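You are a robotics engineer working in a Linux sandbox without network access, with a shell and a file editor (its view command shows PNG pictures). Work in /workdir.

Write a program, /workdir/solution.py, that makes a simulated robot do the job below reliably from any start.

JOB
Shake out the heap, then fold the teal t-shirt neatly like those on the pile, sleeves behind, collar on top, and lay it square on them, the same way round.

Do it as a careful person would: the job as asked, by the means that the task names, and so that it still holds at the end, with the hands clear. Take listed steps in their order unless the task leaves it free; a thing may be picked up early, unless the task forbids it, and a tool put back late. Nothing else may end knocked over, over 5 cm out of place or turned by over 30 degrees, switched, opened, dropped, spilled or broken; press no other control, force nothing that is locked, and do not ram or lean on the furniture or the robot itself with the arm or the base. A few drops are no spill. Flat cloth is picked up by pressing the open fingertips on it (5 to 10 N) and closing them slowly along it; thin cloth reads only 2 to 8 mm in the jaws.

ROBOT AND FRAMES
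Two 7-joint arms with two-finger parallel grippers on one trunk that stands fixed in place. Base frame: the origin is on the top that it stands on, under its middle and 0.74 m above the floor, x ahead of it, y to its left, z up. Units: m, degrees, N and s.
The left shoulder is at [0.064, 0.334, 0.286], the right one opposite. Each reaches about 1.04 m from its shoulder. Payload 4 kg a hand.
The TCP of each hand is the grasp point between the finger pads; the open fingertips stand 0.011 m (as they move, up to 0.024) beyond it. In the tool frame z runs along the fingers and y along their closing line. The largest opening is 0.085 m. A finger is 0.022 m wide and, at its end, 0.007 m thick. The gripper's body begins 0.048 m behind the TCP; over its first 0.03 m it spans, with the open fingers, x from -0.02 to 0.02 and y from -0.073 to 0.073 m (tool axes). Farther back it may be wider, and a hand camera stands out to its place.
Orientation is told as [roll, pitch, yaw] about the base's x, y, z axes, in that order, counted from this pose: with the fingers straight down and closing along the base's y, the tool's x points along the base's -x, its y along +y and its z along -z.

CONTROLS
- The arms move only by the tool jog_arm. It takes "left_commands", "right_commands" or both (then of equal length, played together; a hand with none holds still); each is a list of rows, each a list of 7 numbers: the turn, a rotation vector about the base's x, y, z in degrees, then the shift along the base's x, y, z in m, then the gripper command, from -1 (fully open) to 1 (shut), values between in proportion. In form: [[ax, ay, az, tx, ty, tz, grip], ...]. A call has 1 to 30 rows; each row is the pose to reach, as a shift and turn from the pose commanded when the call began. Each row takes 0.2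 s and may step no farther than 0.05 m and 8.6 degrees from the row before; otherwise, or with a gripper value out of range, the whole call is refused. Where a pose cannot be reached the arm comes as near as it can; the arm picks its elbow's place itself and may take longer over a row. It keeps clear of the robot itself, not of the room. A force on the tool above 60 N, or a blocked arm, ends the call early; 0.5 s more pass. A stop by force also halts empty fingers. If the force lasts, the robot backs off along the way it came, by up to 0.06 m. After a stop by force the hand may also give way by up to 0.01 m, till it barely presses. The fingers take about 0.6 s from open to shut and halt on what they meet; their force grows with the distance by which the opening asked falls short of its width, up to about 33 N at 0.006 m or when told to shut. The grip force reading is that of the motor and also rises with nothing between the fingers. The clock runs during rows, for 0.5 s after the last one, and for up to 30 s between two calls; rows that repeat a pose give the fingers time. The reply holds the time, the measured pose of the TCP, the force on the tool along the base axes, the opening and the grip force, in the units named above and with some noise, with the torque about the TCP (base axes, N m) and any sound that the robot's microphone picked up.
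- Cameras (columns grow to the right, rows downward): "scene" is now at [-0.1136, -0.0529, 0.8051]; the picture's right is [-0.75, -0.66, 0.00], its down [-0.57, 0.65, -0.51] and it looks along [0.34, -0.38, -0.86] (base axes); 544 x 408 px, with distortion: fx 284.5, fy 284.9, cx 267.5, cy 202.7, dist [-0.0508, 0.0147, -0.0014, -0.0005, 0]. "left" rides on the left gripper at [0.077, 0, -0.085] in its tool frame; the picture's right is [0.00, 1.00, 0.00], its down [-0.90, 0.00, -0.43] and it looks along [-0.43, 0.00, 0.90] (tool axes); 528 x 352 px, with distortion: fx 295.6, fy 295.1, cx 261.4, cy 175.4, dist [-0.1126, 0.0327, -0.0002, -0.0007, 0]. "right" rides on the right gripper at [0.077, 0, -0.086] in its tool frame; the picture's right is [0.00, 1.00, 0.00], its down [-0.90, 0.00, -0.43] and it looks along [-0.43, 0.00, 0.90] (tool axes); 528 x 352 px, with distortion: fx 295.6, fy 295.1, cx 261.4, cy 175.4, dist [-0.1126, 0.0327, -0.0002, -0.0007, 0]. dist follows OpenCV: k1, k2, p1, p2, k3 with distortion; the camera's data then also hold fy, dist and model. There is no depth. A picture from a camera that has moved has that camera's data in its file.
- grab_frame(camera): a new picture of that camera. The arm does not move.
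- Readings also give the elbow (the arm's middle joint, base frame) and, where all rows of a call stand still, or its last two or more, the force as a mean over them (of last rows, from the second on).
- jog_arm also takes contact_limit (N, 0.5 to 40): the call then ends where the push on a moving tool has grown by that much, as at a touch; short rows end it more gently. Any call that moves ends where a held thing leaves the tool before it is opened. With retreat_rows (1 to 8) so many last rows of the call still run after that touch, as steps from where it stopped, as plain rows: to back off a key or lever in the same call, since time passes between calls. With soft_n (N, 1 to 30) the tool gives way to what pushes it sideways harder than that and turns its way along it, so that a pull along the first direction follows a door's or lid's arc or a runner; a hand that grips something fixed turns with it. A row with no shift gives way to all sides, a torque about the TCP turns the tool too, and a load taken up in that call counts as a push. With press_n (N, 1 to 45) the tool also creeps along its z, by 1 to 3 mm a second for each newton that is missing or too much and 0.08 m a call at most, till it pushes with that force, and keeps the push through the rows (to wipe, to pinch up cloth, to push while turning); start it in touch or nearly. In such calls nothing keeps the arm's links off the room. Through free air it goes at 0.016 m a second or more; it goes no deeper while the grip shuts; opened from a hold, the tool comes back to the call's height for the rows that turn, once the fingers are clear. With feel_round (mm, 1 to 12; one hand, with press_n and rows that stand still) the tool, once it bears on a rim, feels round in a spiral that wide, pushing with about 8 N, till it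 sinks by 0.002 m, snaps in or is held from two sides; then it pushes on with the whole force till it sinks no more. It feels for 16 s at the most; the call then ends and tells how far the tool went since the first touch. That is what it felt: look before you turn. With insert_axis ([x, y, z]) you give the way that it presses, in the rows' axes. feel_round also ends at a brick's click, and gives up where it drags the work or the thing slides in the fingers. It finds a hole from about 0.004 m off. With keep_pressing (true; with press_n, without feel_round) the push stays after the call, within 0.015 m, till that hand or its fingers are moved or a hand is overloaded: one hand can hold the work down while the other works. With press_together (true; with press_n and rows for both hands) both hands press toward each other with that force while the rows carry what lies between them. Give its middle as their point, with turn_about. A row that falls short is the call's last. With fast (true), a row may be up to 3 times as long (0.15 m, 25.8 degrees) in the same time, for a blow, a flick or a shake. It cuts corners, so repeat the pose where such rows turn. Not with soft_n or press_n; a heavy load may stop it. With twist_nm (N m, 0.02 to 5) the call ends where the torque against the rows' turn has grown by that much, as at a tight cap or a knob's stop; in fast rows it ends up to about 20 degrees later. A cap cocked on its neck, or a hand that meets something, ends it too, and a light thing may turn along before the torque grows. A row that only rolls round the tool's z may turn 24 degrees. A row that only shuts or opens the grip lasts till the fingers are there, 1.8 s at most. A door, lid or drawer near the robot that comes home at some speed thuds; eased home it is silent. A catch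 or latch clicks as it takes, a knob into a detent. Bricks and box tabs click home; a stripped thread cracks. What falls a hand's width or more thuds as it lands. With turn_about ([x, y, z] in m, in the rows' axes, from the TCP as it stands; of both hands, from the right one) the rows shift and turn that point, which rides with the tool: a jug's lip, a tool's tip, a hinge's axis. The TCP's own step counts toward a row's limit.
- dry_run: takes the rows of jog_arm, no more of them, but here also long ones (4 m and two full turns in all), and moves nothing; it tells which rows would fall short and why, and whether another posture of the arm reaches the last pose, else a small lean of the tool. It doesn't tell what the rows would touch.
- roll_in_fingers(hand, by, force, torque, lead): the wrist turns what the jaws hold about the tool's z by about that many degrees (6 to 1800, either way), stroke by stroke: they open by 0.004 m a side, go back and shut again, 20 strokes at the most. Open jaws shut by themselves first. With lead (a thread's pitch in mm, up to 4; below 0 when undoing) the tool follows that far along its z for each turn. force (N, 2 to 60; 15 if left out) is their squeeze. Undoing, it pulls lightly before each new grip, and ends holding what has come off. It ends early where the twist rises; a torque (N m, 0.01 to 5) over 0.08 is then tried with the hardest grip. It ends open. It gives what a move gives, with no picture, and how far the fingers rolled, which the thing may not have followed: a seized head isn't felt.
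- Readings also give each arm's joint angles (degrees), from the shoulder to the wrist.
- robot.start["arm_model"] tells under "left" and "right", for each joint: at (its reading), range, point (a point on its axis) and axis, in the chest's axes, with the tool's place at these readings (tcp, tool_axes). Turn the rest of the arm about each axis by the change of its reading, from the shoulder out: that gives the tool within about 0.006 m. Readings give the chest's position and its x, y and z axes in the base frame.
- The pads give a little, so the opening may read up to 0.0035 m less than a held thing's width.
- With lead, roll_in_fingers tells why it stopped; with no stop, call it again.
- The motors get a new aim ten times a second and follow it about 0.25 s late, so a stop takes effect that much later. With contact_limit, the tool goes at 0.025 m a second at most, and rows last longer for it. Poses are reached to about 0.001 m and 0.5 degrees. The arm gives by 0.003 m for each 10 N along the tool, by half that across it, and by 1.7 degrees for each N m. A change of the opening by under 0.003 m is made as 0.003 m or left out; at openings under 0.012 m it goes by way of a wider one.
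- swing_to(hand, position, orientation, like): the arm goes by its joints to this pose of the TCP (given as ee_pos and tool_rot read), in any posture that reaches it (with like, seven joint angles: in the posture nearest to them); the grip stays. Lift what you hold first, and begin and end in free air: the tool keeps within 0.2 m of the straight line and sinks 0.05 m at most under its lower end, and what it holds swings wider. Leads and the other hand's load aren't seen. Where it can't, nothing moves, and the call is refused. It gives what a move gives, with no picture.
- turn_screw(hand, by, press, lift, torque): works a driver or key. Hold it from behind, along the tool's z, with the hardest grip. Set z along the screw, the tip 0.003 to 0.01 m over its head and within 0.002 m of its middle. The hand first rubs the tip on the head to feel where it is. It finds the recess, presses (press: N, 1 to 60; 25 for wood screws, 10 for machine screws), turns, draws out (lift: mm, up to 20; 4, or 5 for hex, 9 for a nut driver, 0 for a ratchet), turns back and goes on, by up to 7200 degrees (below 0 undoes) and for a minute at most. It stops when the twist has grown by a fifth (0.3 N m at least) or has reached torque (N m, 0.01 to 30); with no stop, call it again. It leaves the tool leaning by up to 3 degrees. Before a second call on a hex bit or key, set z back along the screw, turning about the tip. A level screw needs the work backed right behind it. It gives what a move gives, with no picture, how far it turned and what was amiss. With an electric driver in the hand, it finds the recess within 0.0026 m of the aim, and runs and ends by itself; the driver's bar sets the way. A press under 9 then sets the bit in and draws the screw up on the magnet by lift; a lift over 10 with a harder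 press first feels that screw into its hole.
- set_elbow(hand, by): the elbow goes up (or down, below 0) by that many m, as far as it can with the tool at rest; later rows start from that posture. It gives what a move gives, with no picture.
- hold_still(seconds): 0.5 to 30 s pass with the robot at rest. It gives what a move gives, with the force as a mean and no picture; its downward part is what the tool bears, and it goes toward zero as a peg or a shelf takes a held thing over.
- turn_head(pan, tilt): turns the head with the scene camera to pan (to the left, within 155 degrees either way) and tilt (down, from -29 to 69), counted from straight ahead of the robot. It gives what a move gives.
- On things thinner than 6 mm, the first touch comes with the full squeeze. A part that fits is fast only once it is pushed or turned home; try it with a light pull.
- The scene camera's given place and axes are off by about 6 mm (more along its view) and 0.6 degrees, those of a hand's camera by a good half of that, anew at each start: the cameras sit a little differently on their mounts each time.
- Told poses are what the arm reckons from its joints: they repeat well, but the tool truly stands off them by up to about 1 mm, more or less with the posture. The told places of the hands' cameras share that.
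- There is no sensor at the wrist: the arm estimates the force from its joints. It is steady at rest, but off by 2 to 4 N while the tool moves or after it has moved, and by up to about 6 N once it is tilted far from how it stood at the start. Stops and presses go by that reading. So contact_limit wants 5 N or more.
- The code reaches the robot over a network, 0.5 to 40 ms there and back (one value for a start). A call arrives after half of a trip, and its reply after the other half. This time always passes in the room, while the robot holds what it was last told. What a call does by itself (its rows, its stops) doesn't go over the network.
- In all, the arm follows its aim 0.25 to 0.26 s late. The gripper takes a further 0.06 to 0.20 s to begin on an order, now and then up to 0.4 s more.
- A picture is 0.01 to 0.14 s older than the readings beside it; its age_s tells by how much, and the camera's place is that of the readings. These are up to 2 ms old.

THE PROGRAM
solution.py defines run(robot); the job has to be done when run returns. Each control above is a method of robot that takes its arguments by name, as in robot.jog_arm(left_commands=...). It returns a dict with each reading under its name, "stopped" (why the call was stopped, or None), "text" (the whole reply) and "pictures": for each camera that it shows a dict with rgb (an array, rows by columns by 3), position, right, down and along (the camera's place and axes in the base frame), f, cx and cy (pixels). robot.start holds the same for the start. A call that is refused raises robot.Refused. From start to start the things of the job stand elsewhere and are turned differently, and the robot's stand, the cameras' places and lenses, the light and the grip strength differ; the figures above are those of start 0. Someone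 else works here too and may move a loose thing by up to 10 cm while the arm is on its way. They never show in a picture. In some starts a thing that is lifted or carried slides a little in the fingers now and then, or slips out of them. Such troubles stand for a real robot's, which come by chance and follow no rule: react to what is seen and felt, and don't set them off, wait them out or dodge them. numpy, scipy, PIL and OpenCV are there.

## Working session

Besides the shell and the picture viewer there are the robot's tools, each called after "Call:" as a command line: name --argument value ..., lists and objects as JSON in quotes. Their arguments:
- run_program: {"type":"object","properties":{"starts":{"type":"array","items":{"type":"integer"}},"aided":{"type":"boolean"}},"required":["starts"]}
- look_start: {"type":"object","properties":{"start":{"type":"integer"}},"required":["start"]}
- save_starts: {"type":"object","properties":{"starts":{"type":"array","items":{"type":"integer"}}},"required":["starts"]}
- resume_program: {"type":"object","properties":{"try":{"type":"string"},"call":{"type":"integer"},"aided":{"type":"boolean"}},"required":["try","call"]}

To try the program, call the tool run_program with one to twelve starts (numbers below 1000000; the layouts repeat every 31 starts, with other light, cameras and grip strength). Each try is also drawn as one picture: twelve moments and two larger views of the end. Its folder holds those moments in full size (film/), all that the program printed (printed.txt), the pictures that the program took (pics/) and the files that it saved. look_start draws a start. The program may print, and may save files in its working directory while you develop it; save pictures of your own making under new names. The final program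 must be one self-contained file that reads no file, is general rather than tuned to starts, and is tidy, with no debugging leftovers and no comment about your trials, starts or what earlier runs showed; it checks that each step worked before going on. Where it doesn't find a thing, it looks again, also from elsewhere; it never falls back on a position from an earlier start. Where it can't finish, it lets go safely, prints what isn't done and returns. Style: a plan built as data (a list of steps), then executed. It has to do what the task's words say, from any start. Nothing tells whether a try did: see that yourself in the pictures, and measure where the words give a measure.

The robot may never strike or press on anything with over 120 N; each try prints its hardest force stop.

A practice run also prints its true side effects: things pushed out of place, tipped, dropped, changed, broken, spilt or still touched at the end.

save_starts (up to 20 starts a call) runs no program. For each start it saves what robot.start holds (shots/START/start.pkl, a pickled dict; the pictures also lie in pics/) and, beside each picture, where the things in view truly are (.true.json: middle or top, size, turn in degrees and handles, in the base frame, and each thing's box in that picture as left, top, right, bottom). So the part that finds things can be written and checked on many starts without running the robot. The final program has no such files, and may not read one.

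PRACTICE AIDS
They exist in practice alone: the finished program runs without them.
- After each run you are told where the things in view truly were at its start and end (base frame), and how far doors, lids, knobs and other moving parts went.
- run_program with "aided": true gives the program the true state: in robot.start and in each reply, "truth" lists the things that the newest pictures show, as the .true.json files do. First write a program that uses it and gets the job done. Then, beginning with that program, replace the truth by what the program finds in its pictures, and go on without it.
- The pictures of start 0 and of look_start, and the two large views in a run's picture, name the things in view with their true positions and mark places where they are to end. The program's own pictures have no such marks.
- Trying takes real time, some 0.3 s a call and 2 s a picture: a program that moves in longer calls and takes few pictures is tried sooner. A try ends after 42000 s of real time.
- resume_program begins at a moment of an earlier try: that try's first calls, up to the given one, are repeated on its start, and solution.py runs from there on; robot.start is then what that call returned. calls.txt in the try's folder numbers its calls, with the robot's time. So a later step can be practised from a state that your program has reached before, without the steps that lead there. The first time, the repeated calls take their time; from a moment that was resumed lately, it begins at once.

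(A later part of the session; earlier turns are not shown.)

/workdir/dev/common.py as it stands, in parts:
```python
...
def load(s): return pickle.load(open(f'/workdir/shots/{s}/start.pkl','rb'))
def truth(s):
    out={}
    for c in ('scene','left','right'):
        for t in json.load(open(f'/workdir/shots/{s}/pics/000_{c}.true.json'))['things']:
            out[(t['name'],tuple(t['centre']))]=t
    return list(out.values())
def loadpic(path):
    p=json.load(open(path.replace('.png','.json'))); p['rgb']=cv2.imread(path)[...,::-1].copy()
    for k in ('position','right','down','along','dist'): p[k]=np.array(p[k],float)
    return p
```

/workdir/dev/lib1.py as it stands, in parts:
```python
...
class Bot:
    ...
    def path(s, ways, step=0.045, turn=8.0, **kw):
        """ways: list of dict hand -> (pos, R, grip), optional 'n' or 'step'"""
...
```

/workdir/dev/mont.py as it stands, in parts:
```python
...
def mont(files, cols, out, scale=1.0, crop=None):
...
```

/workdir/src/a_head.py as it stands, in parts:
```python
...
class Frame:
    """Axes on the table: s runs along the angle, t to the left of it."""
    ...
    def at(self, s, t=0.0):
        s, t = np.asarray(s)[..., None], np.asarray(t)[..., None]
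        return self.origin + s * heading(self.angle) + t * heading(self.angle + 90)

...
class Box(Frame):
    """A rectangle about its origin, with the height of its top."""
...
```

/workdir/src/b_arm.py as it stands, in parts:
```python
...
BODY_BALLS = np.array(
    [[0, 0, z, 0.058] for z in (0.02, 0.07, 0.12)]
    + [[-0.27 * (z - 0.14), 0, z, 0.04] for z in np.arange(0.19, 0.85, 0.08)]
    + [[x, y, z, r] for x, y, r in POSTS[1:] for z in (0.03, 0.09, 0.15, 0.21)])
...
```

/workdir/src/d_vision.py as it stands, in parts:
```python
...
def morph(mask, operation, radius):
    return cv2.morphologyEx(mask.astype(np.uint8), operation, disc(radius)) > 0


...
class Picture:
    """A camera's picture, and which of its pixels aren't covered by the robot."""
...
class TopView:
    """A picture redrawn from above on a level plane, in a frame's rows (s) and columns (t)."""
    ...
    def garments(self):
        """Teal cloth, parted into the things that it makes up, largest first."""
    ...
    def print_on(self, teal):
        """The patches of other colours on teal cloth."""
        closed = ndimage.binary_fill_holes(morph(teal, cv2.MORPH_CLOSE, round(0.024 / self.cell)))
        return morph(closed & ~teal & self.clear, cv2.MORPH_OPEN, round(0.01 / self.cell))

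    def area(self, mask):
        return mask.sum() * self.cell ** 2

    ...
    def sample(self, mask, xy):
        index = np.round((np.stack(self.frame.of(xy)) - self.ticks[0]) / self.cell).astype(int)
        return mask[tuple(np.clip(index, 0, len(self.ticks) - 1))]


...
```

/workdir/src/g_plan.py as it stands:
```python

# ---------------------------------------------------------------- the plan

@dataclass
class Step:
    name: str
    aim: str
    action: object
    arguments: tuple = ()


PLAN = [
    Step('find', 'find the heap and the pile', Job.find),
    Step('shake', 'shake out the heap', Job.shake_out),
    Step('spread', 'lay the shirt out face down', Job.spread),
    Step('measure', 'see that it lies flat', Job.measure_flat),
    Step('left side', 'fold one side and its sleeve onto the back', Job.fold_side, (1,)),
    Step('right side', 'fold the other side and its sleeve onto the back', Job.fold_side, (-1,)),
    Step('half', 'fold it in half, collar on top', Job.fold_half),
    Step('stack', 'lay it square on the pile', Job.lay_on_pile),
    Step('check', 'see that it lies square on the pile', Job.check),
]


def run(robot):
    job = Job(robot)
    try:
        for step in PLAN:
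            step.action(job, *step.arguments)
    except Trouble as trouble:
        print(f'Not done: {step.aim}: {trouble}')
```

```bash
cd /workdir/src; sed -n 40,82p f_steps.py; cat t_plan.py; cat ../dev/common.py; cat ../dev/mont.py; ls ../runs
```

```text
        for turn in (None, 0, 50, -50, 100, -100):
            if turn is not None:
                rig.travel({hand: rig.rests(hand)[-1] for hand in HANDS}, {})
                rig.call('turn_head', pan=float(np.clip(pan + turn, -150, 150)), tilt=tilt)
            picture = rig.picture('scene')
            view = TopView(picture, Frame(np.zeros(2), 0.0), 0.02, half=1.0, cell=0.005)
            cloth = np.any([np.zeros_like(view.clear)] + view.pieces(view.teal()), 0)
            if view.area(cloth) > 0.025 and norm(np.ptp(view.xy[cloth], axis=0)) > 0.3:
                self.table = self.table or find_table(picture)
                return bounds(view.xy[cloth], 0.04)
        raise Trouble("I can't see the heap and the pile")

    def pile_in(self, view, near):
        """The filled outline and the print of the printed, oblong thing nearest to a place."""
        found = []
        for teal in view.garments():
            printed = view.print_on(teal)
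            whole = morph(ndimage.binary_fill_holes(teal | printed), cv2.MORPH_CLOSE, 12)
            if view.area(printed) > PRINT_AREA and view.area(whole) < 0.075:
                found.append((norm(view.xy[printed].mean(0) - near), whole, printed))
        if not found:
            raise Trouble("I can't make out the pile", 'find')
        return min(found, key=lambda thing: thing[0])[1:]

    def measure_pile(self, near):
        """Find the pile's edges from above, and its height from how its print shifts."""
        rig = self.rig
        view, hand = self.look(ring(near, 0.19), height=0.04)
        whole, printed = self.pile_in(view, near)
        if self.pile is None:
            goals = {each: rig.pose(each) for each in HANDS}
            across = lifted(heading(goals[hand][3] + 90), 0.0)
            shifted = [goals[hand] + np.r_[way * across, 0, 0, 0] for way in (0.11, -0.11)]
            goals[hand] = min(shifted, key=lambda pose: Arm(hand, pose).strain() + Arm(hand, pose).crowding(
                Arm(other_hand(hand), goals[other_hand(hand)]).balls))
            rig.travel(goals, {})
            top = level_of(view.picture, rig.picture(hand), view.xy[morph(printed, cv2.MORPH_DILATE, 4)])
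        else:
            top = self.pile.top
        view = TopView(view.picture, view.frame, top)
        whole, printed = self.pile_in(view, near)
        to_collar = view.xy[whole].mean(0) - view.xy[printed].mean(0)
        self.pile = rig.pile = replace(fit_box(view.outline(whole), bearing(to_collar), 20), top=top)
import sys,time,pickle; sys.path.insert(0,'../dev')
from common import truth
exec(open('a_head.py').read()+open('b_arm.py').read()+open('e_routes.py').read())
T=pickle.load(open('../dev/tables.pkl','rb'))
def world(s):
    tr=truth(s); p=[t for t in tr if 'folded' in t['name'] and t['centre'][2]>0.02][0]; sh=[t for t in tr if t['name']=='teal t-shirt'][0]
    th,lo,hi=T[s]; f=Frame(np.zeros(2),np.degrees(th))
    return Box(np.array(p['centre'][:2]),p['yaw']+90,0.229,0.189,0.042),sh,Box(f.at(*((lo+hi)/2)),f.angle,*(hi-lo))
def show(r):
    return '%5.1f'%r.cost+' '+' '.join('%s:%2.0f/%2.0f'%(h[0],norm(p[1,4:]),norm(p[:,4:]).max()) for h,p in r.poses.items())
if __name__=='__main__':
  for s in (1,2,3,4,6,11,16,18,21,26):
    pile,sh,table=world(s); oc=np.array(sh['own_corners'])[:,:2]
    t=time.time()
    g=np.array([oc[3],oc[2]]); line=g[0]-g[1]
    r=solve(lift_keys(g,[0.36,0.08,0.38,bearing(line)-90,0.34],0.16),pile)
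    print(s,'tips',g.round(2).tolist(),round(bearing(line)),show(r))
    for back in (0.0,0.04):
        f=Frame(pile.at(pile.length/2-0.43-back),pile.angle)
        lay=Lay(f,True,0.43,0.43,HEM_HOLD)
        a=solve(lay.keys(pile,0),pile)
        sides=[solve_either([fold_keys(f.at(0.1,k*0.175),f.at(0.1,k*0.01),f.angle,(0,0.006),0.06,30),fold_keys(f.at(0.41,k*0.13),f.at(0.41,k*0.04),f.angle+90,(0,0.048),0.06,30)],pile) for k in (1,-1)]
        half=solve_either([fold_keys(f.at(0.035,k*0.075),f.at(0.41,k*0.075),f.angle+90,(0,0.055),0.12,40) for k in (1,-1)],pile)
        print('    neck',f.origin.round(2),'lay',show(a),'| far',show(sides[0]),'| near',show(sides[1]),'| half',show(half),'| edge %.3f'%table.outside(f.at(0.12,0.195)),'post %.3f'%min(norm(f.at(0.03,-0.11)),norm(f.at(0.065,-0.18))))
    print('   %.2f s'%(time.time()-t))
def explain(r,pile):
    A={h:Arm(h,p) for h,p in r.poses.items()}
    for h,p in r.poses.items():
        a=A[h]; o=[b for k,b in A.items() if k!=h]
        body=gap_between(a.balls[...,:-1,:],ARM_RADII[:-1],BODY_BALLS[:,:3],BODY_BALLS[:,3])
        for i in range(len(p)):
            print('  ',h[0],p[i,:3].round(2),p[i,3:].round(),'span %.2f bend %3.0f tw %4.0f rad %.2f body %.3f strain %.1f'%(a.span[i],a.bend[i],a.twist[i],a.radius[i],body[i],a.strain(pile)[i]),'gap %.3f'%gap_between(a.balls,ARM_RADII,o[0].balls,ARM_RADII)[i] if o else '')
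import numpy as np, cv2, pickle, json
def project(p, P):
    d = np.asarray(P,float) - np.asarray(p['position'])
    z = d @ np.asarray(p['along']); z=np.where(z>1e-3,z,np.nan)
    x = d @ np.asarray(p['right'])/z; y = d @ np.asarray(p['down'])/z
    k1,k2,p1,p2,k3 = p['dist']; r2=x*x+y*y
    s=1+k1*r2+k2*r2*r2+k3*r2**3
    xd=x*s+2*p1*x*y+p2*(r2+2*x*x); yd=y*s+p1*(r2+2*y*y)+2*p2*x*y
    return np.stack([p['f']*xd+p['cx'],p['fy']*yd+p['cy']],-1)
def ortho(p,x0,x1,y0,y1,res,z=0):
    xs=np.arange(x1,x0,-res); ys=np.arange(y1,y0,-res)
    X,Y=np.meshgrid(xs,ys,indexing='ij')
    uv=np.nan_to_num(project(p,np.stack([X,Y,np.full_like(X,z)],-1)),nan=-1).astype(np.float32)
    return cv2.remap(p['rgb'],uv[...,0],uv[...,1],cv2.INTER_CUBIC)
def load(s): return pickle.load(open(f'/workdir/shots/{s}/start.pkl','rb'))
def truth(s):
    out={}
    for c in ('scene','left','right'):
        for t in json.load(open(f'/workdir/shots/{s}/pics/000_{c}.true.json'))['things']:
            out[(t['name'],tuple(t['centre']))]=t
    return list(out.values())
def loadpic(path):
    p=json.load(open(path.replace('.png','.json'))); p['rgb']=cv2.imread(path)[...,::-1].copy()
    for k in ('position','right','down','along','dist'): p[k]=np.array(p[k],float)
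    return p
import sys, cv2, numpy as np, glob
def mont(files, cols, out, scale=1.0, crop=None):
    ims=[]
    for f in files:
        im=cv2.imread(f) if isinstance(f,str) else f
        if isinstance(f,str):
            if f.endswith('_left.png') or f.endswith('_right.png'): im=im[::-1,::-1].copy()
        if crop: im=im[crop[1]:crop[3],crop[0]:crop[2]]
        if scale!=1: im=cv2.resize(im,None,fx=scale,fy=scale,interpolation=cv2.INTER_AREA if scale<1 else cv2.INTER_CUBIC)
        im=np.ascontiguousarray(im)
        if isinstance(f,str):
            p=f.split('/'); cv2.putText(im,[q for q in p if 'start' in q][0].split('_')[-1][5:]+':'+p[-1][:-4] if 'start' in f else p[-1],(3,14),0,0.45,(0,0,255),1)
        ims.append(im)
    H=max(i.shape[0] for i in ims); W=max(i.shape[1] for i in ims)
    rows=(len(ims)+cols-1)//cols; M=np.zeros((rows*H,cols*W,3),np.uint8)
    for k,i in enumerate(ims): M[k//cols*H:k//cols*H+i.shape[0],k%cols*W:k%cols*W+i.shape[1]]=i
    cv2.imwrite(out,M)
if __name__=='__main__':
    mont(sys.argv[3:],int(sys.argv[1]),'/workdir/pics/v.png',float(sys.argv[2]))
002_start1
004_start8
005_start12
005_start22
005_start27
005_start5
006_start8
007_start10
007_start12
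007_start13
007_start17
007_start20
007_start22
007_start24
007_start27
007_start5
007_start7
007_start8
007_start9
008_start10
008_start12
008_start13
008_start17
008_start20
008_start22
008_start24
008_start27
008_start5
008_start7
008_start8
008_start9
009_start12
009_start17
009_start22
009_start24
009_start27
009_start5
010_start24
```

Call:
run_program --starts '[0,1,2,3,5,7,9,11,14,15,22,24]' --aided true

```text
start 0: the program ran to its end; ended at 4 s after 3 calls; force stops 0; side effects: none; picture: runs/011_start0/film.png
truly, at the start (base frame, m): teal t-shirt middle [0.439, -0.367, 0.031], its own corners (two of the hem, then the upper outer ends) [[0.467, -0.294, 0.001], [0.444, -0.363, 0.002], [0.326, -0.368, 0.001], [0.531, -0.352, 0.001]], the middle of its top edge [0.38, -0.432, 0.005], 21% lying open; folded teal t-shirt middle [0.241, -0.564, 0.031], turned 128.0 degrees; folded teal t-shirt middle [0.233, -0.552, 0.01], turned 125.0 degrees
truly, at the end (base frame, m): teal t-shirt middle [0.439, -0.367, 0.031], its own corners (two of the hem, then the upper outer ends) [[0.467, -0.294, 0.001], [0.444, -0.363, 0.002], [0.326, -0.368, 0.001], [0.531, -0.352, 0.001]], the middle of its top edge [0.38, -0.432, 0.005], 21% lying open; folded teal t-shirt middle [0.241, -0.564, 0.031], turned 128.0 degrees; folded teal t-shirt middle [0.233, -0.552, 0.01], turned 125.0 degrees
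Not done: find the heap and the pile: I can't make out the pile

start 1: the program ran to its end; ended at 6 s after 3 calls; force stops 0; side effects: none; picture: runs/011_start1/film.png
truly, at the start (base frame, m): teal t-shirt middle [0.184, 0.133, 0.031], its own corners (two of the hem, then the upper outer ends) [[0.118, 0.176, 0.001], [0.181, 0.139, 0.002], [0.162, 0.022, 0.001], [0.188, 0.226, 0.001]], the middle of its top edge [0.236, 0.062, 0.005], 20% lying open; folded teal t-shirt middle [0.359, -0.109, 0.031], turned -137.0 degrees; folded teal t-shirt middle [0.35, -0.116, 0.01], turned -140.0 degrees
truly, at the end (base frame, m): teal t-shirt middle [0.184, 0.133, 0.031], its own corners (two of the hem, then the upper outer ends) [[0.118, 0.176, 0.001], [0.181, 0.139, 0.002], [0.162, 0.022, 0.001], [0.188, 0.226, 0.001]], the middle of its top edge [0.236, 0.062, 0.005], 20% lying open; folded teal t-shirt middle [0.359, -0.109, 0.031], turned -137.0 degrees; folded teal t-shirt middle [0.35, -0.116, 0.01], turned -140.0 degrees
Not done: find the heap and the pile: I can't make out the pile

start 2: the program ran to its end; ended at 6 s after 2 calls; force stops 0; side effects: none; picture: runs/011_start2/film.png
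truly, at the start (base frame, m): teal t-shirt middle [0.195, 0.06, 0.031], its own corners (two of the hem, then the upper outer ends) [[0.121, 0.085, 0.001], [0.191, 0.065, 0.002], [0.202, -0.053, 0.001], [0.176, 0.151, 0.001]], the middle of its top edge [0.263, 0.005, 0.005], 21% lying open; folded teal t-shirt middle [0.382, -0.15, 0.031], turned -138.0 degrees; folded teal t-shirt middle [0.372, -0.157, 0.01], turned -140.0 degrees
truly, at the end (base frame, m): teal t-shirt middle [0.195, 0.06, 0.031], its own corners (two of the hem, then the upper outer ends) [[0.121, 0.085, 0.001], [0.191, 0.065, 0.002], [0.202, -0.053, 0.001], [0.176, 0.151, 0.001]], the middle of its top edge [0.263, 0.005, 0.005], 21% lying open; folded teal t-shirt middle [0.382, -0.15, 0.031], turned -138.0 degrees; folded teal t-shirt middle [0.372, -0.157, 0.01], turned -140.0 degrees
Not done: find the heap and the pile: the left hand fell short

start 3: the program ran to its end; ended at 5 s after 3 calls; force stops 0; side effects: none; picture: runs/011_start3/film.png
truly, at the start (base frame, m): teal t-shirt middle [0.18, 0.149, 0.031], its own corners (two of the hem, then the upper outer ends) [[0.12, 0.198, 0.001], [0.178, 0.155, 0.002], [0.147, 0.041, 0.001], [0.194, 0.241, 0.001]], the middle of its top edge [0.225, 0.073, 0.005], 20% lying open; folded teal t-shirt middle [0.32, -0.06, 0.031], turned -126.0 degrees; folded teal t-shirt middle [0.32, -0.063, 0.01], turned -129.0 degrees
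truly, at the end (base frame, m): teal t-shirt middle [0.18, 0.149, 0.031], its own corners (two of the hem, then the upper outer ends) [[0.12, 0.198, 0.001], [0.178, 0.155, 0.002], [0.147, 0.041, 0.001], [0.194, 0.241, 0.001]], the middle of its top edge [0.225, 0.073, 0.005], 20% lying open; folded teal t-shirt middle [0.32, -0.06, 0.031], turned -126.0 degrees; folded teal t-shirt middle [0.32, -0.063, 0.01], turned -129.0 degrees
Not done: find the heap and the pile: I can't make out the pile

start 5: the program ran to its end; ended at 5 s after 3 calls; force stops 0; side effects: none; picture: runs/011_start5/film.png
truly, at the start (base frame, m): teal t-shirt middle [0.587, 0.054, 0.031], its own corners (two of the hem, then the upper outer ends) [[0.573, 0.13, 0.001], [0.589, 0.059, 0.002], [0.491, -0.006, 0.001], [0.657, 0.114, 0.001]], the middle of its top edge [0.571, -0.033, 0.005], 21% lying open; folded teal t-shirt middle [0.596, -0.239, 0.031], turned 180.0 degrees; folded teal t-shirt middle [0.586, -0.238, 0.01], turned 177.0 degrees
truly, at the end (base frame, m): teal t-shirt middle [0.587, 0.054, 0.031], its own corners (two of the hem, then the upper outer ends) [[0.573, 0.13, 0.001], [0.589, 0.059, 0.002], [0.491, -0.006, 0.001], [0.657, 0.114, 0.001]], the middle of its top edge [0.571, -0.033, 0.005], 21% lying open; folded teal t-shirt middle [0.596, -0.239, 0.031], turned 180.0 degrees; folded teal t-shirt middle [0.586, -0.238, 0.01], turned 177.0 degrees
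Not done: find the heap and the pile: I can't make out the pile

start 7: the program ran to its end; ended at 5 s after 3 calls; force stops 0; side effects: none; picture: runs/011_start7/film.png
truly, at the start (base frame, m): teal t-shirt middle [0.506, 0.031, 0.031], its own corners (two of the hem, then the upper outer ends) [[0.491, 0.107, 0.001], [0.508, 0.037, 0.002], [0.411, -0.031, 0.001], [0.575, 0.093, 0.001]], the middle of its top edge [0.492, -0.056, 0.005], 20% lying open; folded teal t-shirt middle [0.476, -0.238, 0.031], turned -174.0 degrees; folded teal t-shirt middle [0.471, -0.24, 0.01], turned -177.0 degrees
truly, at the end (base frame, m): teal t-shirt middle [0.506, 0.031, 0.031], its own corners (two of the hem, then the upper outer ends) [[0.491, 0.107, 0.001], [0.508, 0.037, 0.002], [0.411, -0.031, 0.001], [0.575, 0.093, 0.001]], the middle of its top edge [0.492, -0.056, 0.005], 20% lying open
Not done: find the heap and the pile: I can't make out the pile

start 9: the program ran to its end; ended at 5 s after 3 calls; force stops 0; side effects: none; picture: runs/011_start9/film.png
truly, at the start (base frame, m): teal t-shirt middle [0.508, 0.061, 0.031], its own corners (two of the hem, then the upper outer ends) [[0.5, 0.138, 0.001], [0.511, 0.066, 0.002], [0.407, 0.009, 0.001], [0.583, 0.115, 0.001]], the middle of its top edge [0.485, -0.024, 0.005], 21% lying open; folded teal t-shirt middle [0.451, -0.222, 0.031], turned -165.0 degrees; folded teal t-shirt middle [0.449, -0.224, 0.01], turned -168.0 degrees
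truly, at the end (base frame, m): teal t-shirt middle [0.508, 0.061, 0.031], its own corners (two of the hem, then the upper outer ends) [[0.5, 0.138, 0.001], [0.511, 0.066, 0.002], [0.407, 0.009, 0.001], [0.583, 0.115, 0.001]], the middle of its top edge [0.485, -0.024, 0.005], 21% lying open; folded teal t-shirt middle [0.451, -0.222, 0.031], turned -165.0 degrees; folded teal t-shirt middle [0.449, -0.224, 0.01], turned -168.0 degrees
Not done: find the heap and the pile: I can't make out the pile

start 11: the program ran to its end; ended at 6 s after 3 calls; force stops 0; side effects: none; picture: runs/011_start11/film.png
truly, at the start (base frame, m): teal t-shirt middle [0.201, 0.138, 0.031], its own corners (two of the hem, then the upper outer ends) [[0.15, 0.197, 0.001], [0.2, 0.144, 0.002], [0.147, 0.038, 0.001], [0.232, 0.225, 0.001]], the middle of its top edge [0.23, 0.055, 0.005], 20% lying open; folded teal t-shirt middle [0.322, -0.145, 0.031], turned -135.0 degrees; folded teal t-shirt middle [0.315, -0.15, 0.01], turned -137.0 degrees
truly, at the end (base frame, m): teal t-shirt middle [0.201, 0.138, 0.031], its own corners (two of the hem, then the upper outer ends) [[0.15, 0.197, 0.001], [0.2, 0.144, 0.002], [0.147, 0.038, 0.001], [0.232, 0.225, 0.001]], the middle of its top edge [0.23, 0.055, 0.005], 20% lying open; folded teal t-shirt middle [0.322, -0.145, 0.031], turned -135.0 degrees; folded teal t-shirt middle [0.315, -0.15, 0.01], turned -137.0 degrees
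Not done: find the heap and the pile: I can't make out the pile

start 14: the program ran to its end; ended at 6 s after 3 calls; force stops 0; side effects: none; picture: runs/011_start14/film.png
truly, at the start (base frame, m): teal t-shirt middle [0.206, 0.43, 0.031], its own corners (two of the hem, then the upper outer ends) [[0.128, 0.426, 0.001], [0.2, 0.433, 0.002], [0.253, 0.327, 0.001], [0.154, 0.507, 0.001]], the middle of its top edge [0.29, 0.403, 0.005], 20% lying open; folded teal t-shirt middle [0.476, 0.387, 0.031], turned -91.0 degrees; folded teal t-shirt middle [0.474, 0.377, 0.01], turned -93.0 degrees; green rinsing cup middle [0.45, -0.285, 0.03], turned -90.0 degrees; red class paint pot middle [0.38, -0.292, 0.022], turned -90.0 degrees
truly, at the end (base frame, m): teal t-shirt middle [0.206, 0.43, 0.031], its own corners (two of the hem, then the upper outer ends) [[0.128, 0.426, 0.001], [0.2, 0.433, 0.002], [0.253, 0.327, 0.001], [0.154, 0.507, 0.001]], the middle of its top edge [0.29, 0.403, 0.005], 20% lying open; folded teal t-shirt middle [0.476, 0.387, 0.031], turned -91.0 degrees; green rinsing cup middle [0.45, -0.285, 0.03], turned -90.0 degrees; red class paint pot middle [0.38, -0.292, 0.022], turned -90.0 degrees
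Not done: find the heap and the pile: I can't make out the pile

start 15: the program ran to its end; ended at 4 s after 3 calls; force stops 0; side effects: none; picture: runs/011_start15/film.png
truly, at the start (base frame, m): teal t-shirt middle [0.524, -0.39, 0.031], its own corners (two of the hem, then the upper outer ends) [[0.562, -0.321, 0.001], [0.529, -0.387, 0.002], [0.412, -0.375, 0.001], [0.617, -0.388, 0.001]], the middle of its top edge [0.457, -0.446, 0.005], 20% lying open; folded teal t-shirt middle [0.26, -0.516, 0.031], turned 147.0 degrees; folded teal t-shirt middle [0.257, -0.516, 0.01], turned 144.0 degrees
truly, at the end (base frame, m): teal t-shirt middle [0.524, -0.39, 0.031], its own corners (two of the hem, then the upper outer ends) [[0.562, -0.321, 0.001], [0.529, -0.387, 0.002], [0.412, -0.375, 0.001], [0.617, -0.388, 0.001]], the middle of its top edge [0.457, -0.446, 0.005], 20% lying open
Not done: find the heap and the pile: I can't make out the pile

start 22: the program ran to its end; ended at 5 s after 3 calls; force stops 0; side effects: none; picture: runs/011_start22/film.png
truly, at the start (base frame, m): teal t-shirt middle [0.607, 0.056, 0.031], its own corners (two of the hem, then the upper outer ends) [[0.61, 0.134, 0.001], [0.61, 0.061, 0.002], [0.5, 0.018, 0.001], [0.688, 0.1, 0.001]], the middle of its top edge [0.572, -0.025, 0.005], 20% lying open; folded teal t-shirt middle [0.459, -0.221, 0.031], turned -172.0 degrees; folded teal t-shirt middle [0.456, -0.223, 0.01], turned -175.0 degrees
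truly, at the end (base frame, m): teal t-shirt middle [0.607, 0.056, 0.031], its own corners (two of the hem, then the upper outer ends) [[0.61, 0.134, 0.001], [0.61, 0.061, 0.002], [0.5, 0.018, 0.001], [0.688, 0.1, 0.001]], the middle of its top edge [0.572, -0.025, 0.005], 20% lying open; folded teal t-shirt middle [0.459, -0.221, 0.031], turned -172.0 degrees; folded teal t-shirt middle [0.456, -0.223, 0.01], turned -175.0 degrees
Not done: find the heap and the pile: I can't make out the pile

start 24: the program ran to its end; ended at 5 s after 3 calls; force stops 0; side effects: none; picture: runs/011_start24/film.png
truly, at the start (base frame, m): teal t-shirt middle [0.56, 0.091, 0.031], its own corners (two of the hem, then the upper outer ends) [[0.58, 0.167, 0.001], [0.565, 0.096, 0.002], [0.448, 0.077, 0.001], [0.65, 0.117, 0.001]], the middle of its top edge [0.51, 0.019, 0.005], 20% lying open; folded teal t-shirt middle [0.483, -0.236, 0.031], turned -174.0 degrees; folded teal t-shirt middle [0.478, -0.238, 0.01], turned -176.0 degrees
truly, at the end (base frame, m): teal t-shirt middle [0.56, 0.091, 0.031], its own corners (two of the hem, then the upper outer ends) [[0.58, 0.167, 0.001], [0.565, 0.096, 0.002], [0.448, 0.077, 0.001], [0.65, 0.117, 0.001]], the middle of its top edge [0.51, 0.019, 0.005], 20% lying open; folded teal t-shirt middle [0.483, -0.236, 0.031], turned -174.0 degrees; folded teal t-shirt middle [0.478, -0.238, 0.01], turned -176.0 degrees
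Not done: find the heap and the pile: I can't make out the pile
```

```bash
cd /workdir; for s in 0 1 2 5 14; do echo == $s; cat runs/011_start$s/log.txt; done; ls runs/011_start0 runs/011_start0/pics; python3 dev/mont.py 4 0.8 runs/011_start{0,1,3,5,7,9,14,15}/v01_find.png
```

```text
== 0
   0.0     0 STEP find
   0.0     1    truth own [[0.467, -0.294, 0.001], [0.444, -0.363, 0.002], [0.326, -0.368, 0.001], [0.531, -0.352, 0.001]] neck [0.38, -0.432, 0.005] top 0.109 open 0.21
   4.3     7    truth own [[0.467, -0.294, 0.001], [0.444, -0.363, 0.002], [0.326, -0.368, 0.001], [0.531, -0.352, 0.001]] neck [0.38, -0.432, 0.005] top 0.109 open 0.21
   4.3     7    look v01_find.png right eye [0.367, -0.444, 0.441]
   4.3     7 TROUBLE I can't make out the pile -> find l w0.0851 g0 z0.372 F[0.3, -0.1, 0.2] r w0.0851 g0 z0.335 F[-0.9, -1.0, -1.9]
   4.3     7 END
== 1
   0.0     0 STEP find
   0.0     1    truth own [[0.118, 0.176, 0.001], [0.181, 0.139, 0.002], [0.162, 0.022, 0.001], [0.188, 0.226, 0.001]] neck [0.236, 0.062, 0.005] top 0.109 open 0.2
   6.5    14    truth own [[0.118, 0.176, 0.001], [0.181, 0.139, 0.002], [0.162, 0.022, 0.001], [0.188, 0.226, 0.001]] neck [0.236, 0.062, 0.005] top 0.109 open 0.2
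   6.5    14    look v01_find.png left eye [0.291, 0.012, 0.502]
   6.5    14 TROUBLE I can't make out the pile -> find l w0.0852 g0 z0.395 F[0.2, -1.3, 2.0] r w0.0852 g0 z0.270 F[1.2, 0.7, -1.2]
   6.5    14 END
== 2
   0.0     0 STEP find
   0.0     1    truth own [[0.121, 0.085, 0.001], [0.191, 0.065, 0.002], [0.202, -0.053, 0.001], [0.176, 0.151, 0.001]] neck [0.263, 0.005, 0.005] top 0.109 open 0.21
   6.0     9    NOTE left hand out of reach, approached as far as the arm can: row 9 (row 9: joint 1 at its end (1 is at the shoulder); short by 0.04 m and 16.0 degrees)
   6.0     9    elbow off left 0.183 twist 1 [175.2, -31.9, 91.4, 84.7, 43.9, 95.7, -31.6]
   6.0     9 TROUBLE the left hand fell short -> None l w0.0851 g0 z0.367 F[0.1, -0.1, 1.4] r w0.0851 g0 z0.281 F[0.5, 2.6, 0.9]
   6.0     9 END
== 5
   0.0     0 STEP find
   0.0     1    truth own [[0.573, 0.13, 0.001], [0.589, 0.059, 0.002], [0.491, -0.006, 0.001], [0.657, 0.114, 0.001]] neck [0.571, -0.033, 0.005] top 0.109 open 0.21
   5.2     8    truth own [[0.573, 0.13, 0.001], [0.589, 0.059, 0.002], [0.491, -0.006, 0.001], [0.657, 0.114, 0.001]] neck [0.571, -0.033, 0.005] top 0.109 open 0.21
   5.2     8    look v01_find.png right eye [0.603, -0.099, 0.501]
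   5.2     8 TROUBLE I can't make out the pile -> find l w0.0852 g0 z0.318 F[-0.1, 0.0, 0.0] r w0.0852 g0 z0.396 F[-0.9, -0.5, 0.3]
   5.2     8 END
== 14
   0.0     0 STEP find
   0.0     1    truth own [[0.128, 0.426, 0.001], [0.2, 0.433, 0.002], [0.253, 0.327, 0.001], [0.154, 0.507, 0.001]] neck [0.29, 0.403, 0.005] top 0.109 open 0.2
   5.7    10    elbow off left 0.244 twist -100 [-99.2, 34.3, -113.4, 81.1, 18.7, 99.3, 51.1]
   5.7    11    truth own [[0.128, 0.426, 0.001], [0.2, 0.433, 0.002], [0.253, 0.327, 0.001], [0.154, 0.507, 0.001]] neck [0.29, 0.403, 0.005] top 0.109 open 0.2
   5.7    11    look v01_find.png left eye [0.371, 0.398, 0.562]
   5.7    11 TROUBLE I can't make out the pile -> find l w0.0852 g0 z0.456 F[0.1, -0.2, -1.8] r w0.0852 g0 z0.330 F[0.0, -0.1, 0.1]
   5.7    11 END
runs/011_start0:
calls.txt
film
film.png
log.txt
pics
printed.txt
solution.py
v01_find.png

runs/011_start0/pics:
000_left.json
000_left.png
000_right.json
000_right.png
000_scene.json
000_scene.png
001_scene.json
001_scene.png
003_right.json
003_right.png
```

View /workdir/pics/v.png

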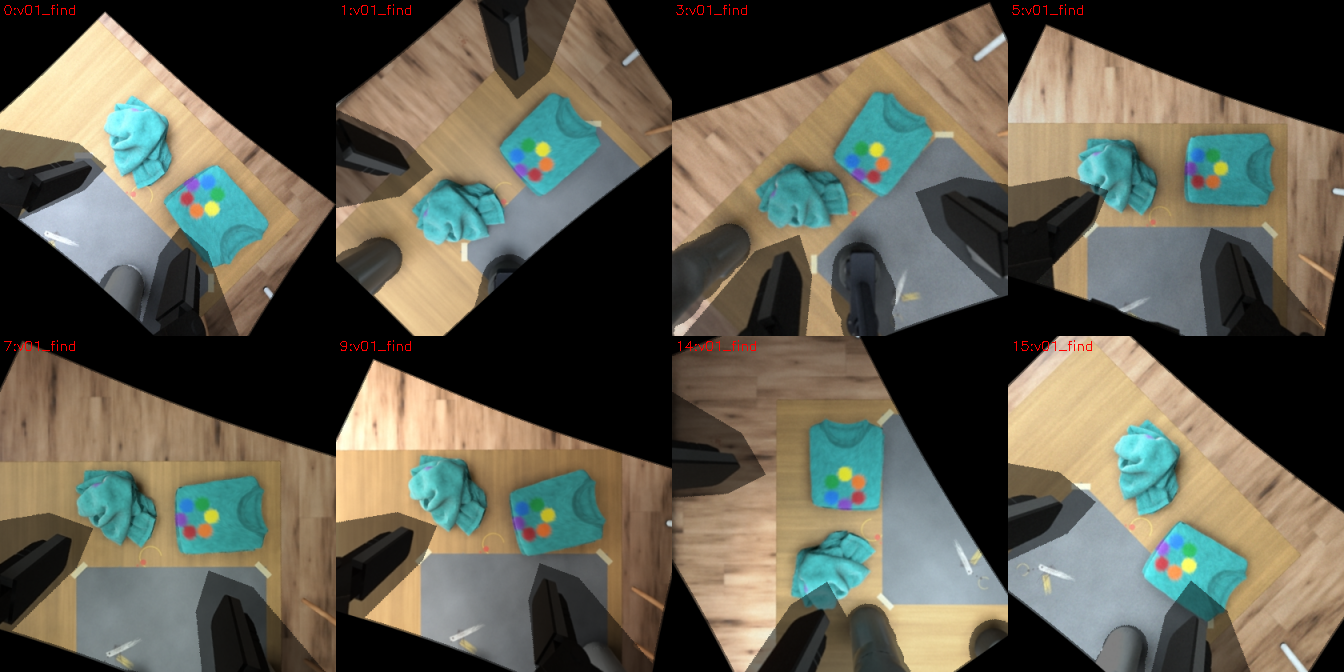

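```bash
cd /workdir; cat runs/011_start2/calls.txt | cut -c1-600; cat runs/011_start14/calls.txt | cut -c1-400; python3 - <<'P'
import sys; sys.path.insert(0,'dev')
from common import *
for s in range(31):
    d=load(s); print(s,d['left_ee_pos'],d['left_joint angles'],d['right_ee_pos'],d['right_joint angles'])
print(load(2)['arm_model'])
P
cat runs/011_start0/pics/003_right.json
```

```text
1 0.0 s grab_frame
2 6.0 s jog_arm
1 0.0 s grab_frame
2 5.7 s jog_arm
3 5.7 s grab_frame
0 [0.4584, -0.0307, 0.3725] [42.3, 32.4, 0.5, 50.1, -0.2, 97.5, 138.2] [0.4235, -0.6223, 0.2646] [-29.0, 23.5, 14.9, 85.1, -6.2, 72.1, -135.5]
1 [0.3773, 0.5219, 0.3176] [-8.2, 9.0, 27.4, 95.5, -4.2, 76.4, -143.7] [0.3756, 0.025, 0.3448] [49.2, 22.5, 1.5, 71.1, -0.6, 86.4, 132.3]
2 [0.4298, 0.3333, 0.3139] [121.5, -42.1, 77.3, 97.1, 41.0, 93.1, 134.3] [0.4557, -0.0599, 0.2868] [24.2, 25.3, -15.7, 78.7, 6.7, 76.8, 140.2]
3 [0.4097, 0.4685, 0.3471] [12.3, 9.8, 41.4, 90.4, -6.6, 82.3, -150.4] [0.3759, 0.0093, 0.3576] [47.1, 20.8, 0.4, 71.4, -0.2, 87.8, 133.3]
4 [0.4936, 0.4425, 0.3395] [21.3, 24.4, 56.7, 79.2, -20.3, 87.0, -146.1] [0.3728, -0.0456, 0.3436] [36.1, 15.7, -8.2, 81.4, 2.2, 83.1, 135.8]
5 [0.4185, 0.1903, 0.3178] [-26.5, 23.0, -68.2, 90.9, 21.5, 80.8, 136.4] [0.4281, -0.1675, 0.2816] [-9.0, 19.9, -44.7, 93.4, 14.5, 72.7, 141.7]
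6 [0.4074, 0.4768, 0.3279] [20.1, 12.1, 53.7, 93.5, -9.9, 79.4, -145.2] [0.3761, 0.0212, 0.3131] [48.0, 22.6, 0.2, 76.9, 0.0, 80.3, 132.3]
7 [0.4187, 0.1902, 0.2876] [-0.9, 14.0, -27.8, 96.0, 6.9, 71.7, 151.6] [0.4328, -0.1557, 0.3578] [-6.6, 18.5, -44.7, 80.5, 12.9, 86.2, 142.5]
8 [0.4924, 0.2294, 0.2889] [-17.7, 26.5, -47.5, 84.7, 19.7, 77.5, 149.0] [0.4371, -0.1431, 0.2735] [0.7, 21.0, -35.7, 91.3, 12.7, 71.8, 141.4]
9 [0.4086, 0.2103, 0.3397] [-31.7, 18.6, -68.1, 90.3, 17.5, 82.8, 142.4] [0.4424, -0.1267, 0.3149] [2.3, 21.3, -37.2, 83.3, 12.8, 79.6, 140.0]
10 [0.3977, 0.2301, 0.2941] [-5.1, 8.7, -24.7, 100.4, 3.8, 71.7, 159.5] [0.4334, -0.154, 0.2709] [-3.0, 20.6, -38.8, 93.1, 13.5, 70.9, 141.6]
11 [0.4448, 0.4416, 0.363] [24.5, 15.5, 55.2, 84.0, -12.7, 87.0, -149.6] [0.3765, -0.0006, 0.3394] [45.8, 20.1, 0.0, 75.8, -0.1, 84.2, 134.2]
12 [0.4225, 0.1815, 0.3136] [-9.7, 16.1, -41.8, 90.8, 10.9, 77.3, 146.6] [0.3629, -0.0989, 0.3649] [21.5, 10.3, -19.3, 85.1, 3.4, 85.2, 139.2]
13 [0.4821, 0.2514, 0.2939] [-17.0, 22.0, -39.6, 87.0, 14.2, 76.1, 156.0] [0.3614, -0.102, 0.3688] [21.0, 9.9, -19.4, 84.9, 3.2, 85.9, 139.6]
14 [0.4361, 0.6506, 0.276] [-30.2, 26.9, 16.8, 77.9, -7.7, 76.3, -132.9] [0.3747, 0.0347, 0.3302] [48.2, 23.7, -1.3, 72.0, 0.5, 84.3, 130.5]
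15 [0.4577, -0.0458, 0.3718] [43.1, 34.2, -0.2, 47.2, 0.1, 98.7, 136.7] [0.3587, -0.5138, 0.368] [-8.9, 4.8, 25.6, 90.6, -2.2, 85.0, -145.5]
16 [0.4137, 0.5363, 0.3201] [-8.4, 14.6, 29.0, 88.6, -7.1, 78.7, -142.0] [0.375, 0.0272, 0.3056] [48.2, 23.3, -0.3, 77.1, 0.1, 79.4, 131.5]
17 [0.4098, 0.2083, 0.2818] [-32.4, 25.4, -73.4, 98.4, 25.2, 75.3, 133.9] [0.4986, -0.2159, 0.2656] [-19.6, 31.9, -55.8, 85.8, 26.7, 76.4, 141.6]
18 [0.4771, 0.461, 0.2884] [17.2, 23.3, 51.2, 88.5, -18.4, 77.1, -144.1] [0.3762, 0.0097, 0.2852] [47.0, 22.3, 0.1, 82.5, 0.0, 75.1, 133.2]
19 [0.3692, -0.0736, 0.3324] [53.3, 27.5, 1.6, 65.7, -0.8, 86.8, 128.2] [0.3695, -0.4545, 0.3448] [-1.2, 2.8, 22.3, 96.9, -1.1, 80.5, -156.4]
20 [0.5039, 0.2032, 0.289] [-14.2, 29.5, -49.0, 81.2, 22.2, 79.3, 144.8] [0.3613, -0.1044, 0.3462] [20.3, 10.0, -19.8, 88.9, 3.4, 81.7, 139.6]
21 [0.4238, 0.3395, 0.3062] [117.8, -36.8, 82.3, 99.1, 36.4, 87.3, 140.7] [0.3675, -0.0787, 0.3228] [25.1, 13.3, -17.8, 89.1, 4.1, 78.3, 136.9]
22 [0.4067, 0.2145, 0.3511] [-2.5, 8.6, -24.5, 89.9, 3.6, 82.2, 157.8] [0.4339, -0.151, 0.3122] [-3.2, 19.2, -39.9, 87.1, 12.5, 78.2, 142.3]
23 [0.4714, 0.2705, 0.3385] [-36.1, 29.7, -73.0, 82.4, 28.3, 88.3, 144.6] [0.3587, -0.1136, 0.356] [17.0, 8.9, -22.3, 88.4, 3.4, 83.3, 140.5]
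24 [0.4288, 0.1661, 0.3647] [0.4, 14.9, -31.6, 80.9, 7.8, 86.5, 148.6] [0.4355, -0.1466, 0.3007] [-1.4, 19.7, -38.0, 88.2, 12.3, 76.2, 142.1]
25 [0.4228, 0.1808, 0.3204] [-2.7, 14.3, -32.0, 89.9, 7.7, 78.0, 149.9] [0.425, -0.1739, 0.3681] [-12.1, 16.9, -48.5, 81.1, 12.5, 87.6, 144.5]
26 [0.4147, 0.4915, 0.305] [1.5, 12.6, 32.9, 94.3, -7.0, 75.3, -147.5] [0.3742, 0.0366, 0.3512] [50.2, 23.6, 1.7, 68.3, -0.7, 88.1, 131.3]
27 [0.4727, 0.2684, 0.3387] [-35.4, 29.7, -72.4, 82.1, 28.2, 88.3, 144.6] [0.4982, -0.2161, 0.2956] [-18.6, 29.7, -54.3, 81.9, 24.1, 80.7, 144.0]
28 [0.457, -0.0474, 0.3722] [42.4, 34.4, -2.4, 46.8, 1.4, 98.8, 135.9] [0.4699, -0.5918, 0.2818] [-13.6, 26.8, 30.6, 79.2, -13.5, 77.5, -135.7]
29 [0.4526, -0.0814, 0.3564] [47.9, 37.8, 4.5, 43.5, -2.7, 98.9, 135.1] [0.4163, -0.4925, 0.2665] [6.8, 15.6, 40.5, 99.4, -10.7, 68.9, -143.6]
30 [0.4536, -0.0743, 0.3722] [45.8, 37.5, 0.6, 41.1, -0.3, 101.4, 134.6] [0.3501, -0.5061, 0.3555] [-5.4, 3.4, 28.2, 94.4, -1.7, 82.7, -146.3]
{'left': {'at': [121.48, -42.12, 77.3, 97.11, 40.98, 93.05, 134.29], 'range': [[-175.0, 175.0], [-126.0, 126.0], [-175.0, 175.0], [2.0, 145.0], [-175.0, 175.0], [-117.0, 117.0], [-175.0, 175.0]], 'point': [[0.06, 0.33, -0.1283], [0.0646, 0.3272, 0.0], [0.1437, 0.4442, 0.1561], [0.2138, 0.5614, 0.3163], [0.3556, 0.4093, 0.3318], [0.4294, 0.3335, 0.3376], [0.4295, 0.3333, 0.1701]], 'axis': [[0.0, 0.0, -1.0], [0.8529, -0.5221, 0.0], [0.3502, 0.5721, 0.7417], [0.5653, 0.5023, -0.6543], [0.6977, -0.7143, 0.0545], [0.7154, 0.6988, 0.0006], [0.0013, -0.0005, -1.0]], 'slides': [False, False, False, False, False, False, False], 'tcp': [0.4297, 0.3332, 0.0281], 'tool_axes': [[-1.0, -0.0007, -0.0013], [-0.0007, 1.0, -0.0005], [0.0013, -0.0005, -1.0]]}, 'right': {'at': [24.15, 25.31, -15.68, 78.73, 6.75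, 76.81, 140.19], 'range': [[-175.0, 175.0], [-126.0, 126.0], [-175.0, 175.0], [2.0, 145.0], [-175.0, 175.0], [-117.0, 117.0], [-175.0, 175.0]], 'point': [[0.06, -0.33, -0.1283], [0.0622, -0.3349, 0.0], [0.1469, -0.3039, 0.1902], [0.225, -0.2622, 0.3811], [0.3767, -0.1269, 0.3346], [0.4557, -0.0605, 0.3105], [0.4556, -0.0601, 0.1431]], 'axis': [[0.0, 0.0, 1.0], [-0.4091, 0.9125, 0.0], [-0.3901, -0.1749, -0.904], [-0.6168, 0.7786, 0.1155], [-0.7467, -0.6253, 0.227], [-0.6418, 0.7669, 0.0011], [-0.0003, -0.0017, 1.0]], 'slides': [False, False, False, False, False, False, False], 'tcp': [0.4557, -0.0599, 0.001], 'tool_axes': [[-1.0, -0.002, -0.0003], [-0.002, 1.0, 0.0017], [0.0003, 0.0017, -1.0]]}}
{"position": [0.3673, -0.4443, 0.4407], "right": [-0.6428, -0.766, 0.002], "down": [-0.7596, 0.6377, 0.1277], "along": [-0.0991, 0.0806, -0.9919], "f": 295.6, "cx": 261.4, "cy": 175.4, "fy": 295.1, "dist": [-0.1126, 0.0327, -0.0002, -0.0007, 0], "model": "radial", "age_s": 0.114}
```

```bash
cd /workdir/src; cat > t_lib.py <<'E'
import sys,time,pickle,glob,json; sys.path.insert(0,'/workdir/dev')
from common import truth,loadpic,load
exec(''.join(open('/workdir/src/'+f).read() for f in ('a_head.py','b_arm.py','c_robot.py','d_vision.py','e_routes.py','f_steps.py','g_plan.py')))
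def pic(path):
    return Picture(loadpic(path),BODY_BALLS[:,:3],BODY_BALLS[:,3],'scene' not in path)
def true_pile(s):
    p=[t for t in truth(s%31) if 'folded' in t['name'] and t['centre'][2]>0.02][0]
    return Box(np.array(p['centre'][:2]),p['yaw']+90,0.229,0.189,0.042)
def draw(v,*masks):
    im=v.rgb[...,::-1].astype(np.uint8).copy()
    for m,c in zip(masks,[(0,0,255),(255,0,0),(0,255,255),(255,0,255),(255,255,255)]):
        im[m&~morph(m,cv2.MORPH_ERODE,1)]=c
    return np.ascontiguousarray(im[::-1,::-1])
from mont import mont
E
cat > /tmp/t1.py <<'E'
exec(open('/workdir/src/t_lib.py').read())
ims=[]
for s in (0,1,3,5,7,9,14,15):
    p=pic(glob.glob(f'/workdir/runs/011_start{s}/pics/003_*.png')[0]); tp=true_pile(s)
    v=TopView(p,Frame(tp.at(-0.1),0.0),0.03,half=0.3)
    g=v.garments(); pr=[v.print_on(x) for x in g]
    print(s,[(round(v.area(a),4),round(v.area(b),4)) for a,b in zip(g,pr)])
    ims.append(draw(v,*g[:2],np.any(pr,0)))
mont(ims,4,'/workdir/pics/v.png',1.2)
E
python3 /tmp/t1.py
```

```text
0 [(np.float64(0.0288), np.float64(0.0)), (np.float64(0.0251), np.float64(0.0))]Traceback (most recent call last):
  File "/tmp/t1.py", line 4, in <module>
    p=pic(glob.glob(f'/workdir/runs/011_start{s}/pics/003_*.png')[0]); tp=true_pile(s)
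          ~~~~~~~~~~~~~~~~~~~~~~~~~~~~~~~~~~~~~~~~~~~~~~~~~~~~~~~^^^
IndexError: list index out of range
```

View /workdir/pics/v.png

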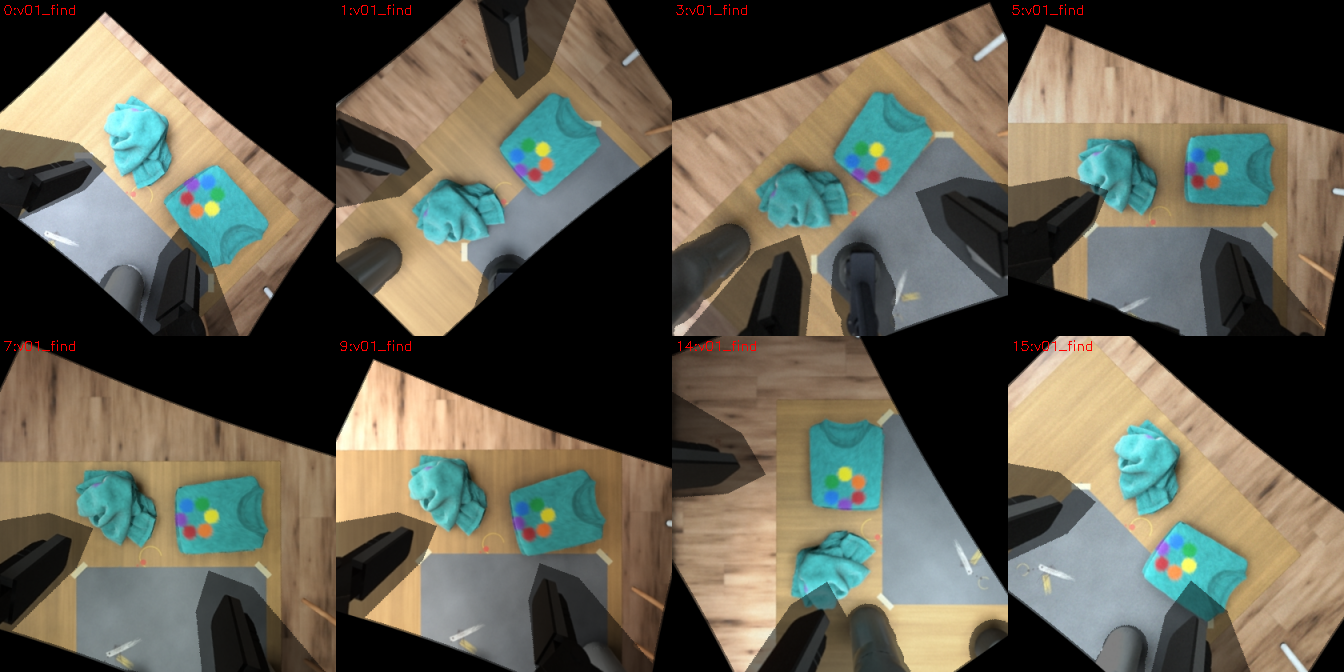

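```bash
cd /workdir/src; cat > /tmp/t1.py <<'E'
exec(open('/workdir/src/t_lib.py').read())
ims=[]
for s in (0,1,3,5,7,9,14,15,11,22,24):
    f=sorted(glob.glob(f'/workdir/runs/011_start{s}/pics/00[2-9]_*.png'))[-1]
    p=pic(f); tp=true_pile(s)
    v=TopView(p,Frame(tp.origin,tp.angle),0.042,half=0.16,cell=0.001)
    im=draw(v)
    ims.append(im)
    out=[]
    for nm,(ds,dt) in dict(y=(-0.02,0),g=(-0.04,0.034),b=(-0.08,0.034),p=(-0.1,0),r=(-0.08,-0.034),o=(-0.04,-0.034),teal=(0.03,0.05),wood=(0,0.12),wood2=(-0.14,0.05),mat=(0,-0.14)).items():
        xy=tp.at(ds,dt); out.append('%s %.2f,%.2f'%(nm,v.sample(v.green_over_red,xy),v.sample(v.green_over_blue,xy)))
    print(s,' '.join(out))
mont(ims,4,'/workdir/pics/v.png',1)
E
python3 /tmp/t1.py
```

```text
0 y 0.01,0.89 g 1.20,0.56 b 0.86,-0.50 p -0.42,-0.81 r -0.88,-0.15 o -0.49,0.49 teal 0.88,-0.04 wood -0.19,0.34 wood2 -0.15,0.28 mat 0.07,-0.08
1 y 0.05,0.84 g 1.24,0.46 b 1.00,-0.53 p -0.38,-0.78 r -0.81,-0.13 o -0.37,0.36 teal 0.94,-0.03 wood -0.18,0.34 wood2 -0.14,0.24 mat 0.08,-0.06
3 y -0.00,1.31 g 1.26,0.64 b 1.03,-0.58 p -0.43,-0.80 r -0.95,-0.10 o -0.58,0.61 teal 0.94,-0.01 wood -0.17,0.37 wood2 0.63,-0.02 mat 0.07,-0.05
5 y 0.02,1.22 g 1.24,0.60 b 1.01,-0.60 p -0.45,-0.85 r -0.95,-0.08 o -0.55,0.58 teal 0.97,-0.04 wood -0.18,0.21 wood2 -0.17,0.33 mat 0.01,0.02
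7 y 0.00,1.32 g 1.29,0.66 b 1.02,-0.50 p -0.44,-0.78 r -0.94,-0.06 o -0.54,0.69 teal 0.95,0.02 wood -0.17,0.40 wood2 -0.14,0.35 mat 0.10,-0.00
9 y -0.01,1.03 g 1.25,0.64 b 0.94,-0.56 p -0.43,-0.76 r -0.89,-0.06 o -0.53,0.48 teal 0.90,0.02 wood -0.24,0.41 wood2 -0.22,0.36 mat 0.02,-0.02
14 y 0.03,1.21 g 1.27,0.56 b 1.03,-0.55 p -0.40,-0.81 r -0.88,-0.09 o -0.50,0.59 teal 0.96,-0.01 wood -0.17,0.37 wood2 -0.13,0.31 mat 0.10,-0.05
15 y 0.02,0.81 g 1.19,0.49 b 0.86,-0.44 p -0.35,-0.73 r -0.86,-0.13 o -0.41,0.44 teal 0.90,-0.02 wood -0.16,0.33 wood2 -0.14,0.30 mat 0.09,-0.04
11 y -0.08,1.40 g 1.22,0.71 b 0.90,-0.55 p -0.50,-0.76 r -1.03,-0.02 o -0.68,0.70 teal 0.86,0.04 wood -0.27,0.44 wood2 -0.24,0.38 mat -0.01,0.00
22 y 0.16,0.53 g 1.13,0.49 b 0.97,-0.43 p -0.30,-0.63 r -0.61,-0.05 o -0.27,0.26 teal 0.90,0.00 wood -0.20,0.39 wood2 -0.18,0.43 mat -0.07,0.16
24 y -0.03,0.93 g 1.16,0.65 b 0.88,-0.49 p -0.49,-0.72 r -0.93,-0.03 o -0.53,0.48 teal 0.83,0.04 wood -0.27,0.43 wood2 -0.25,0.37 mat -0.02,0.00
```

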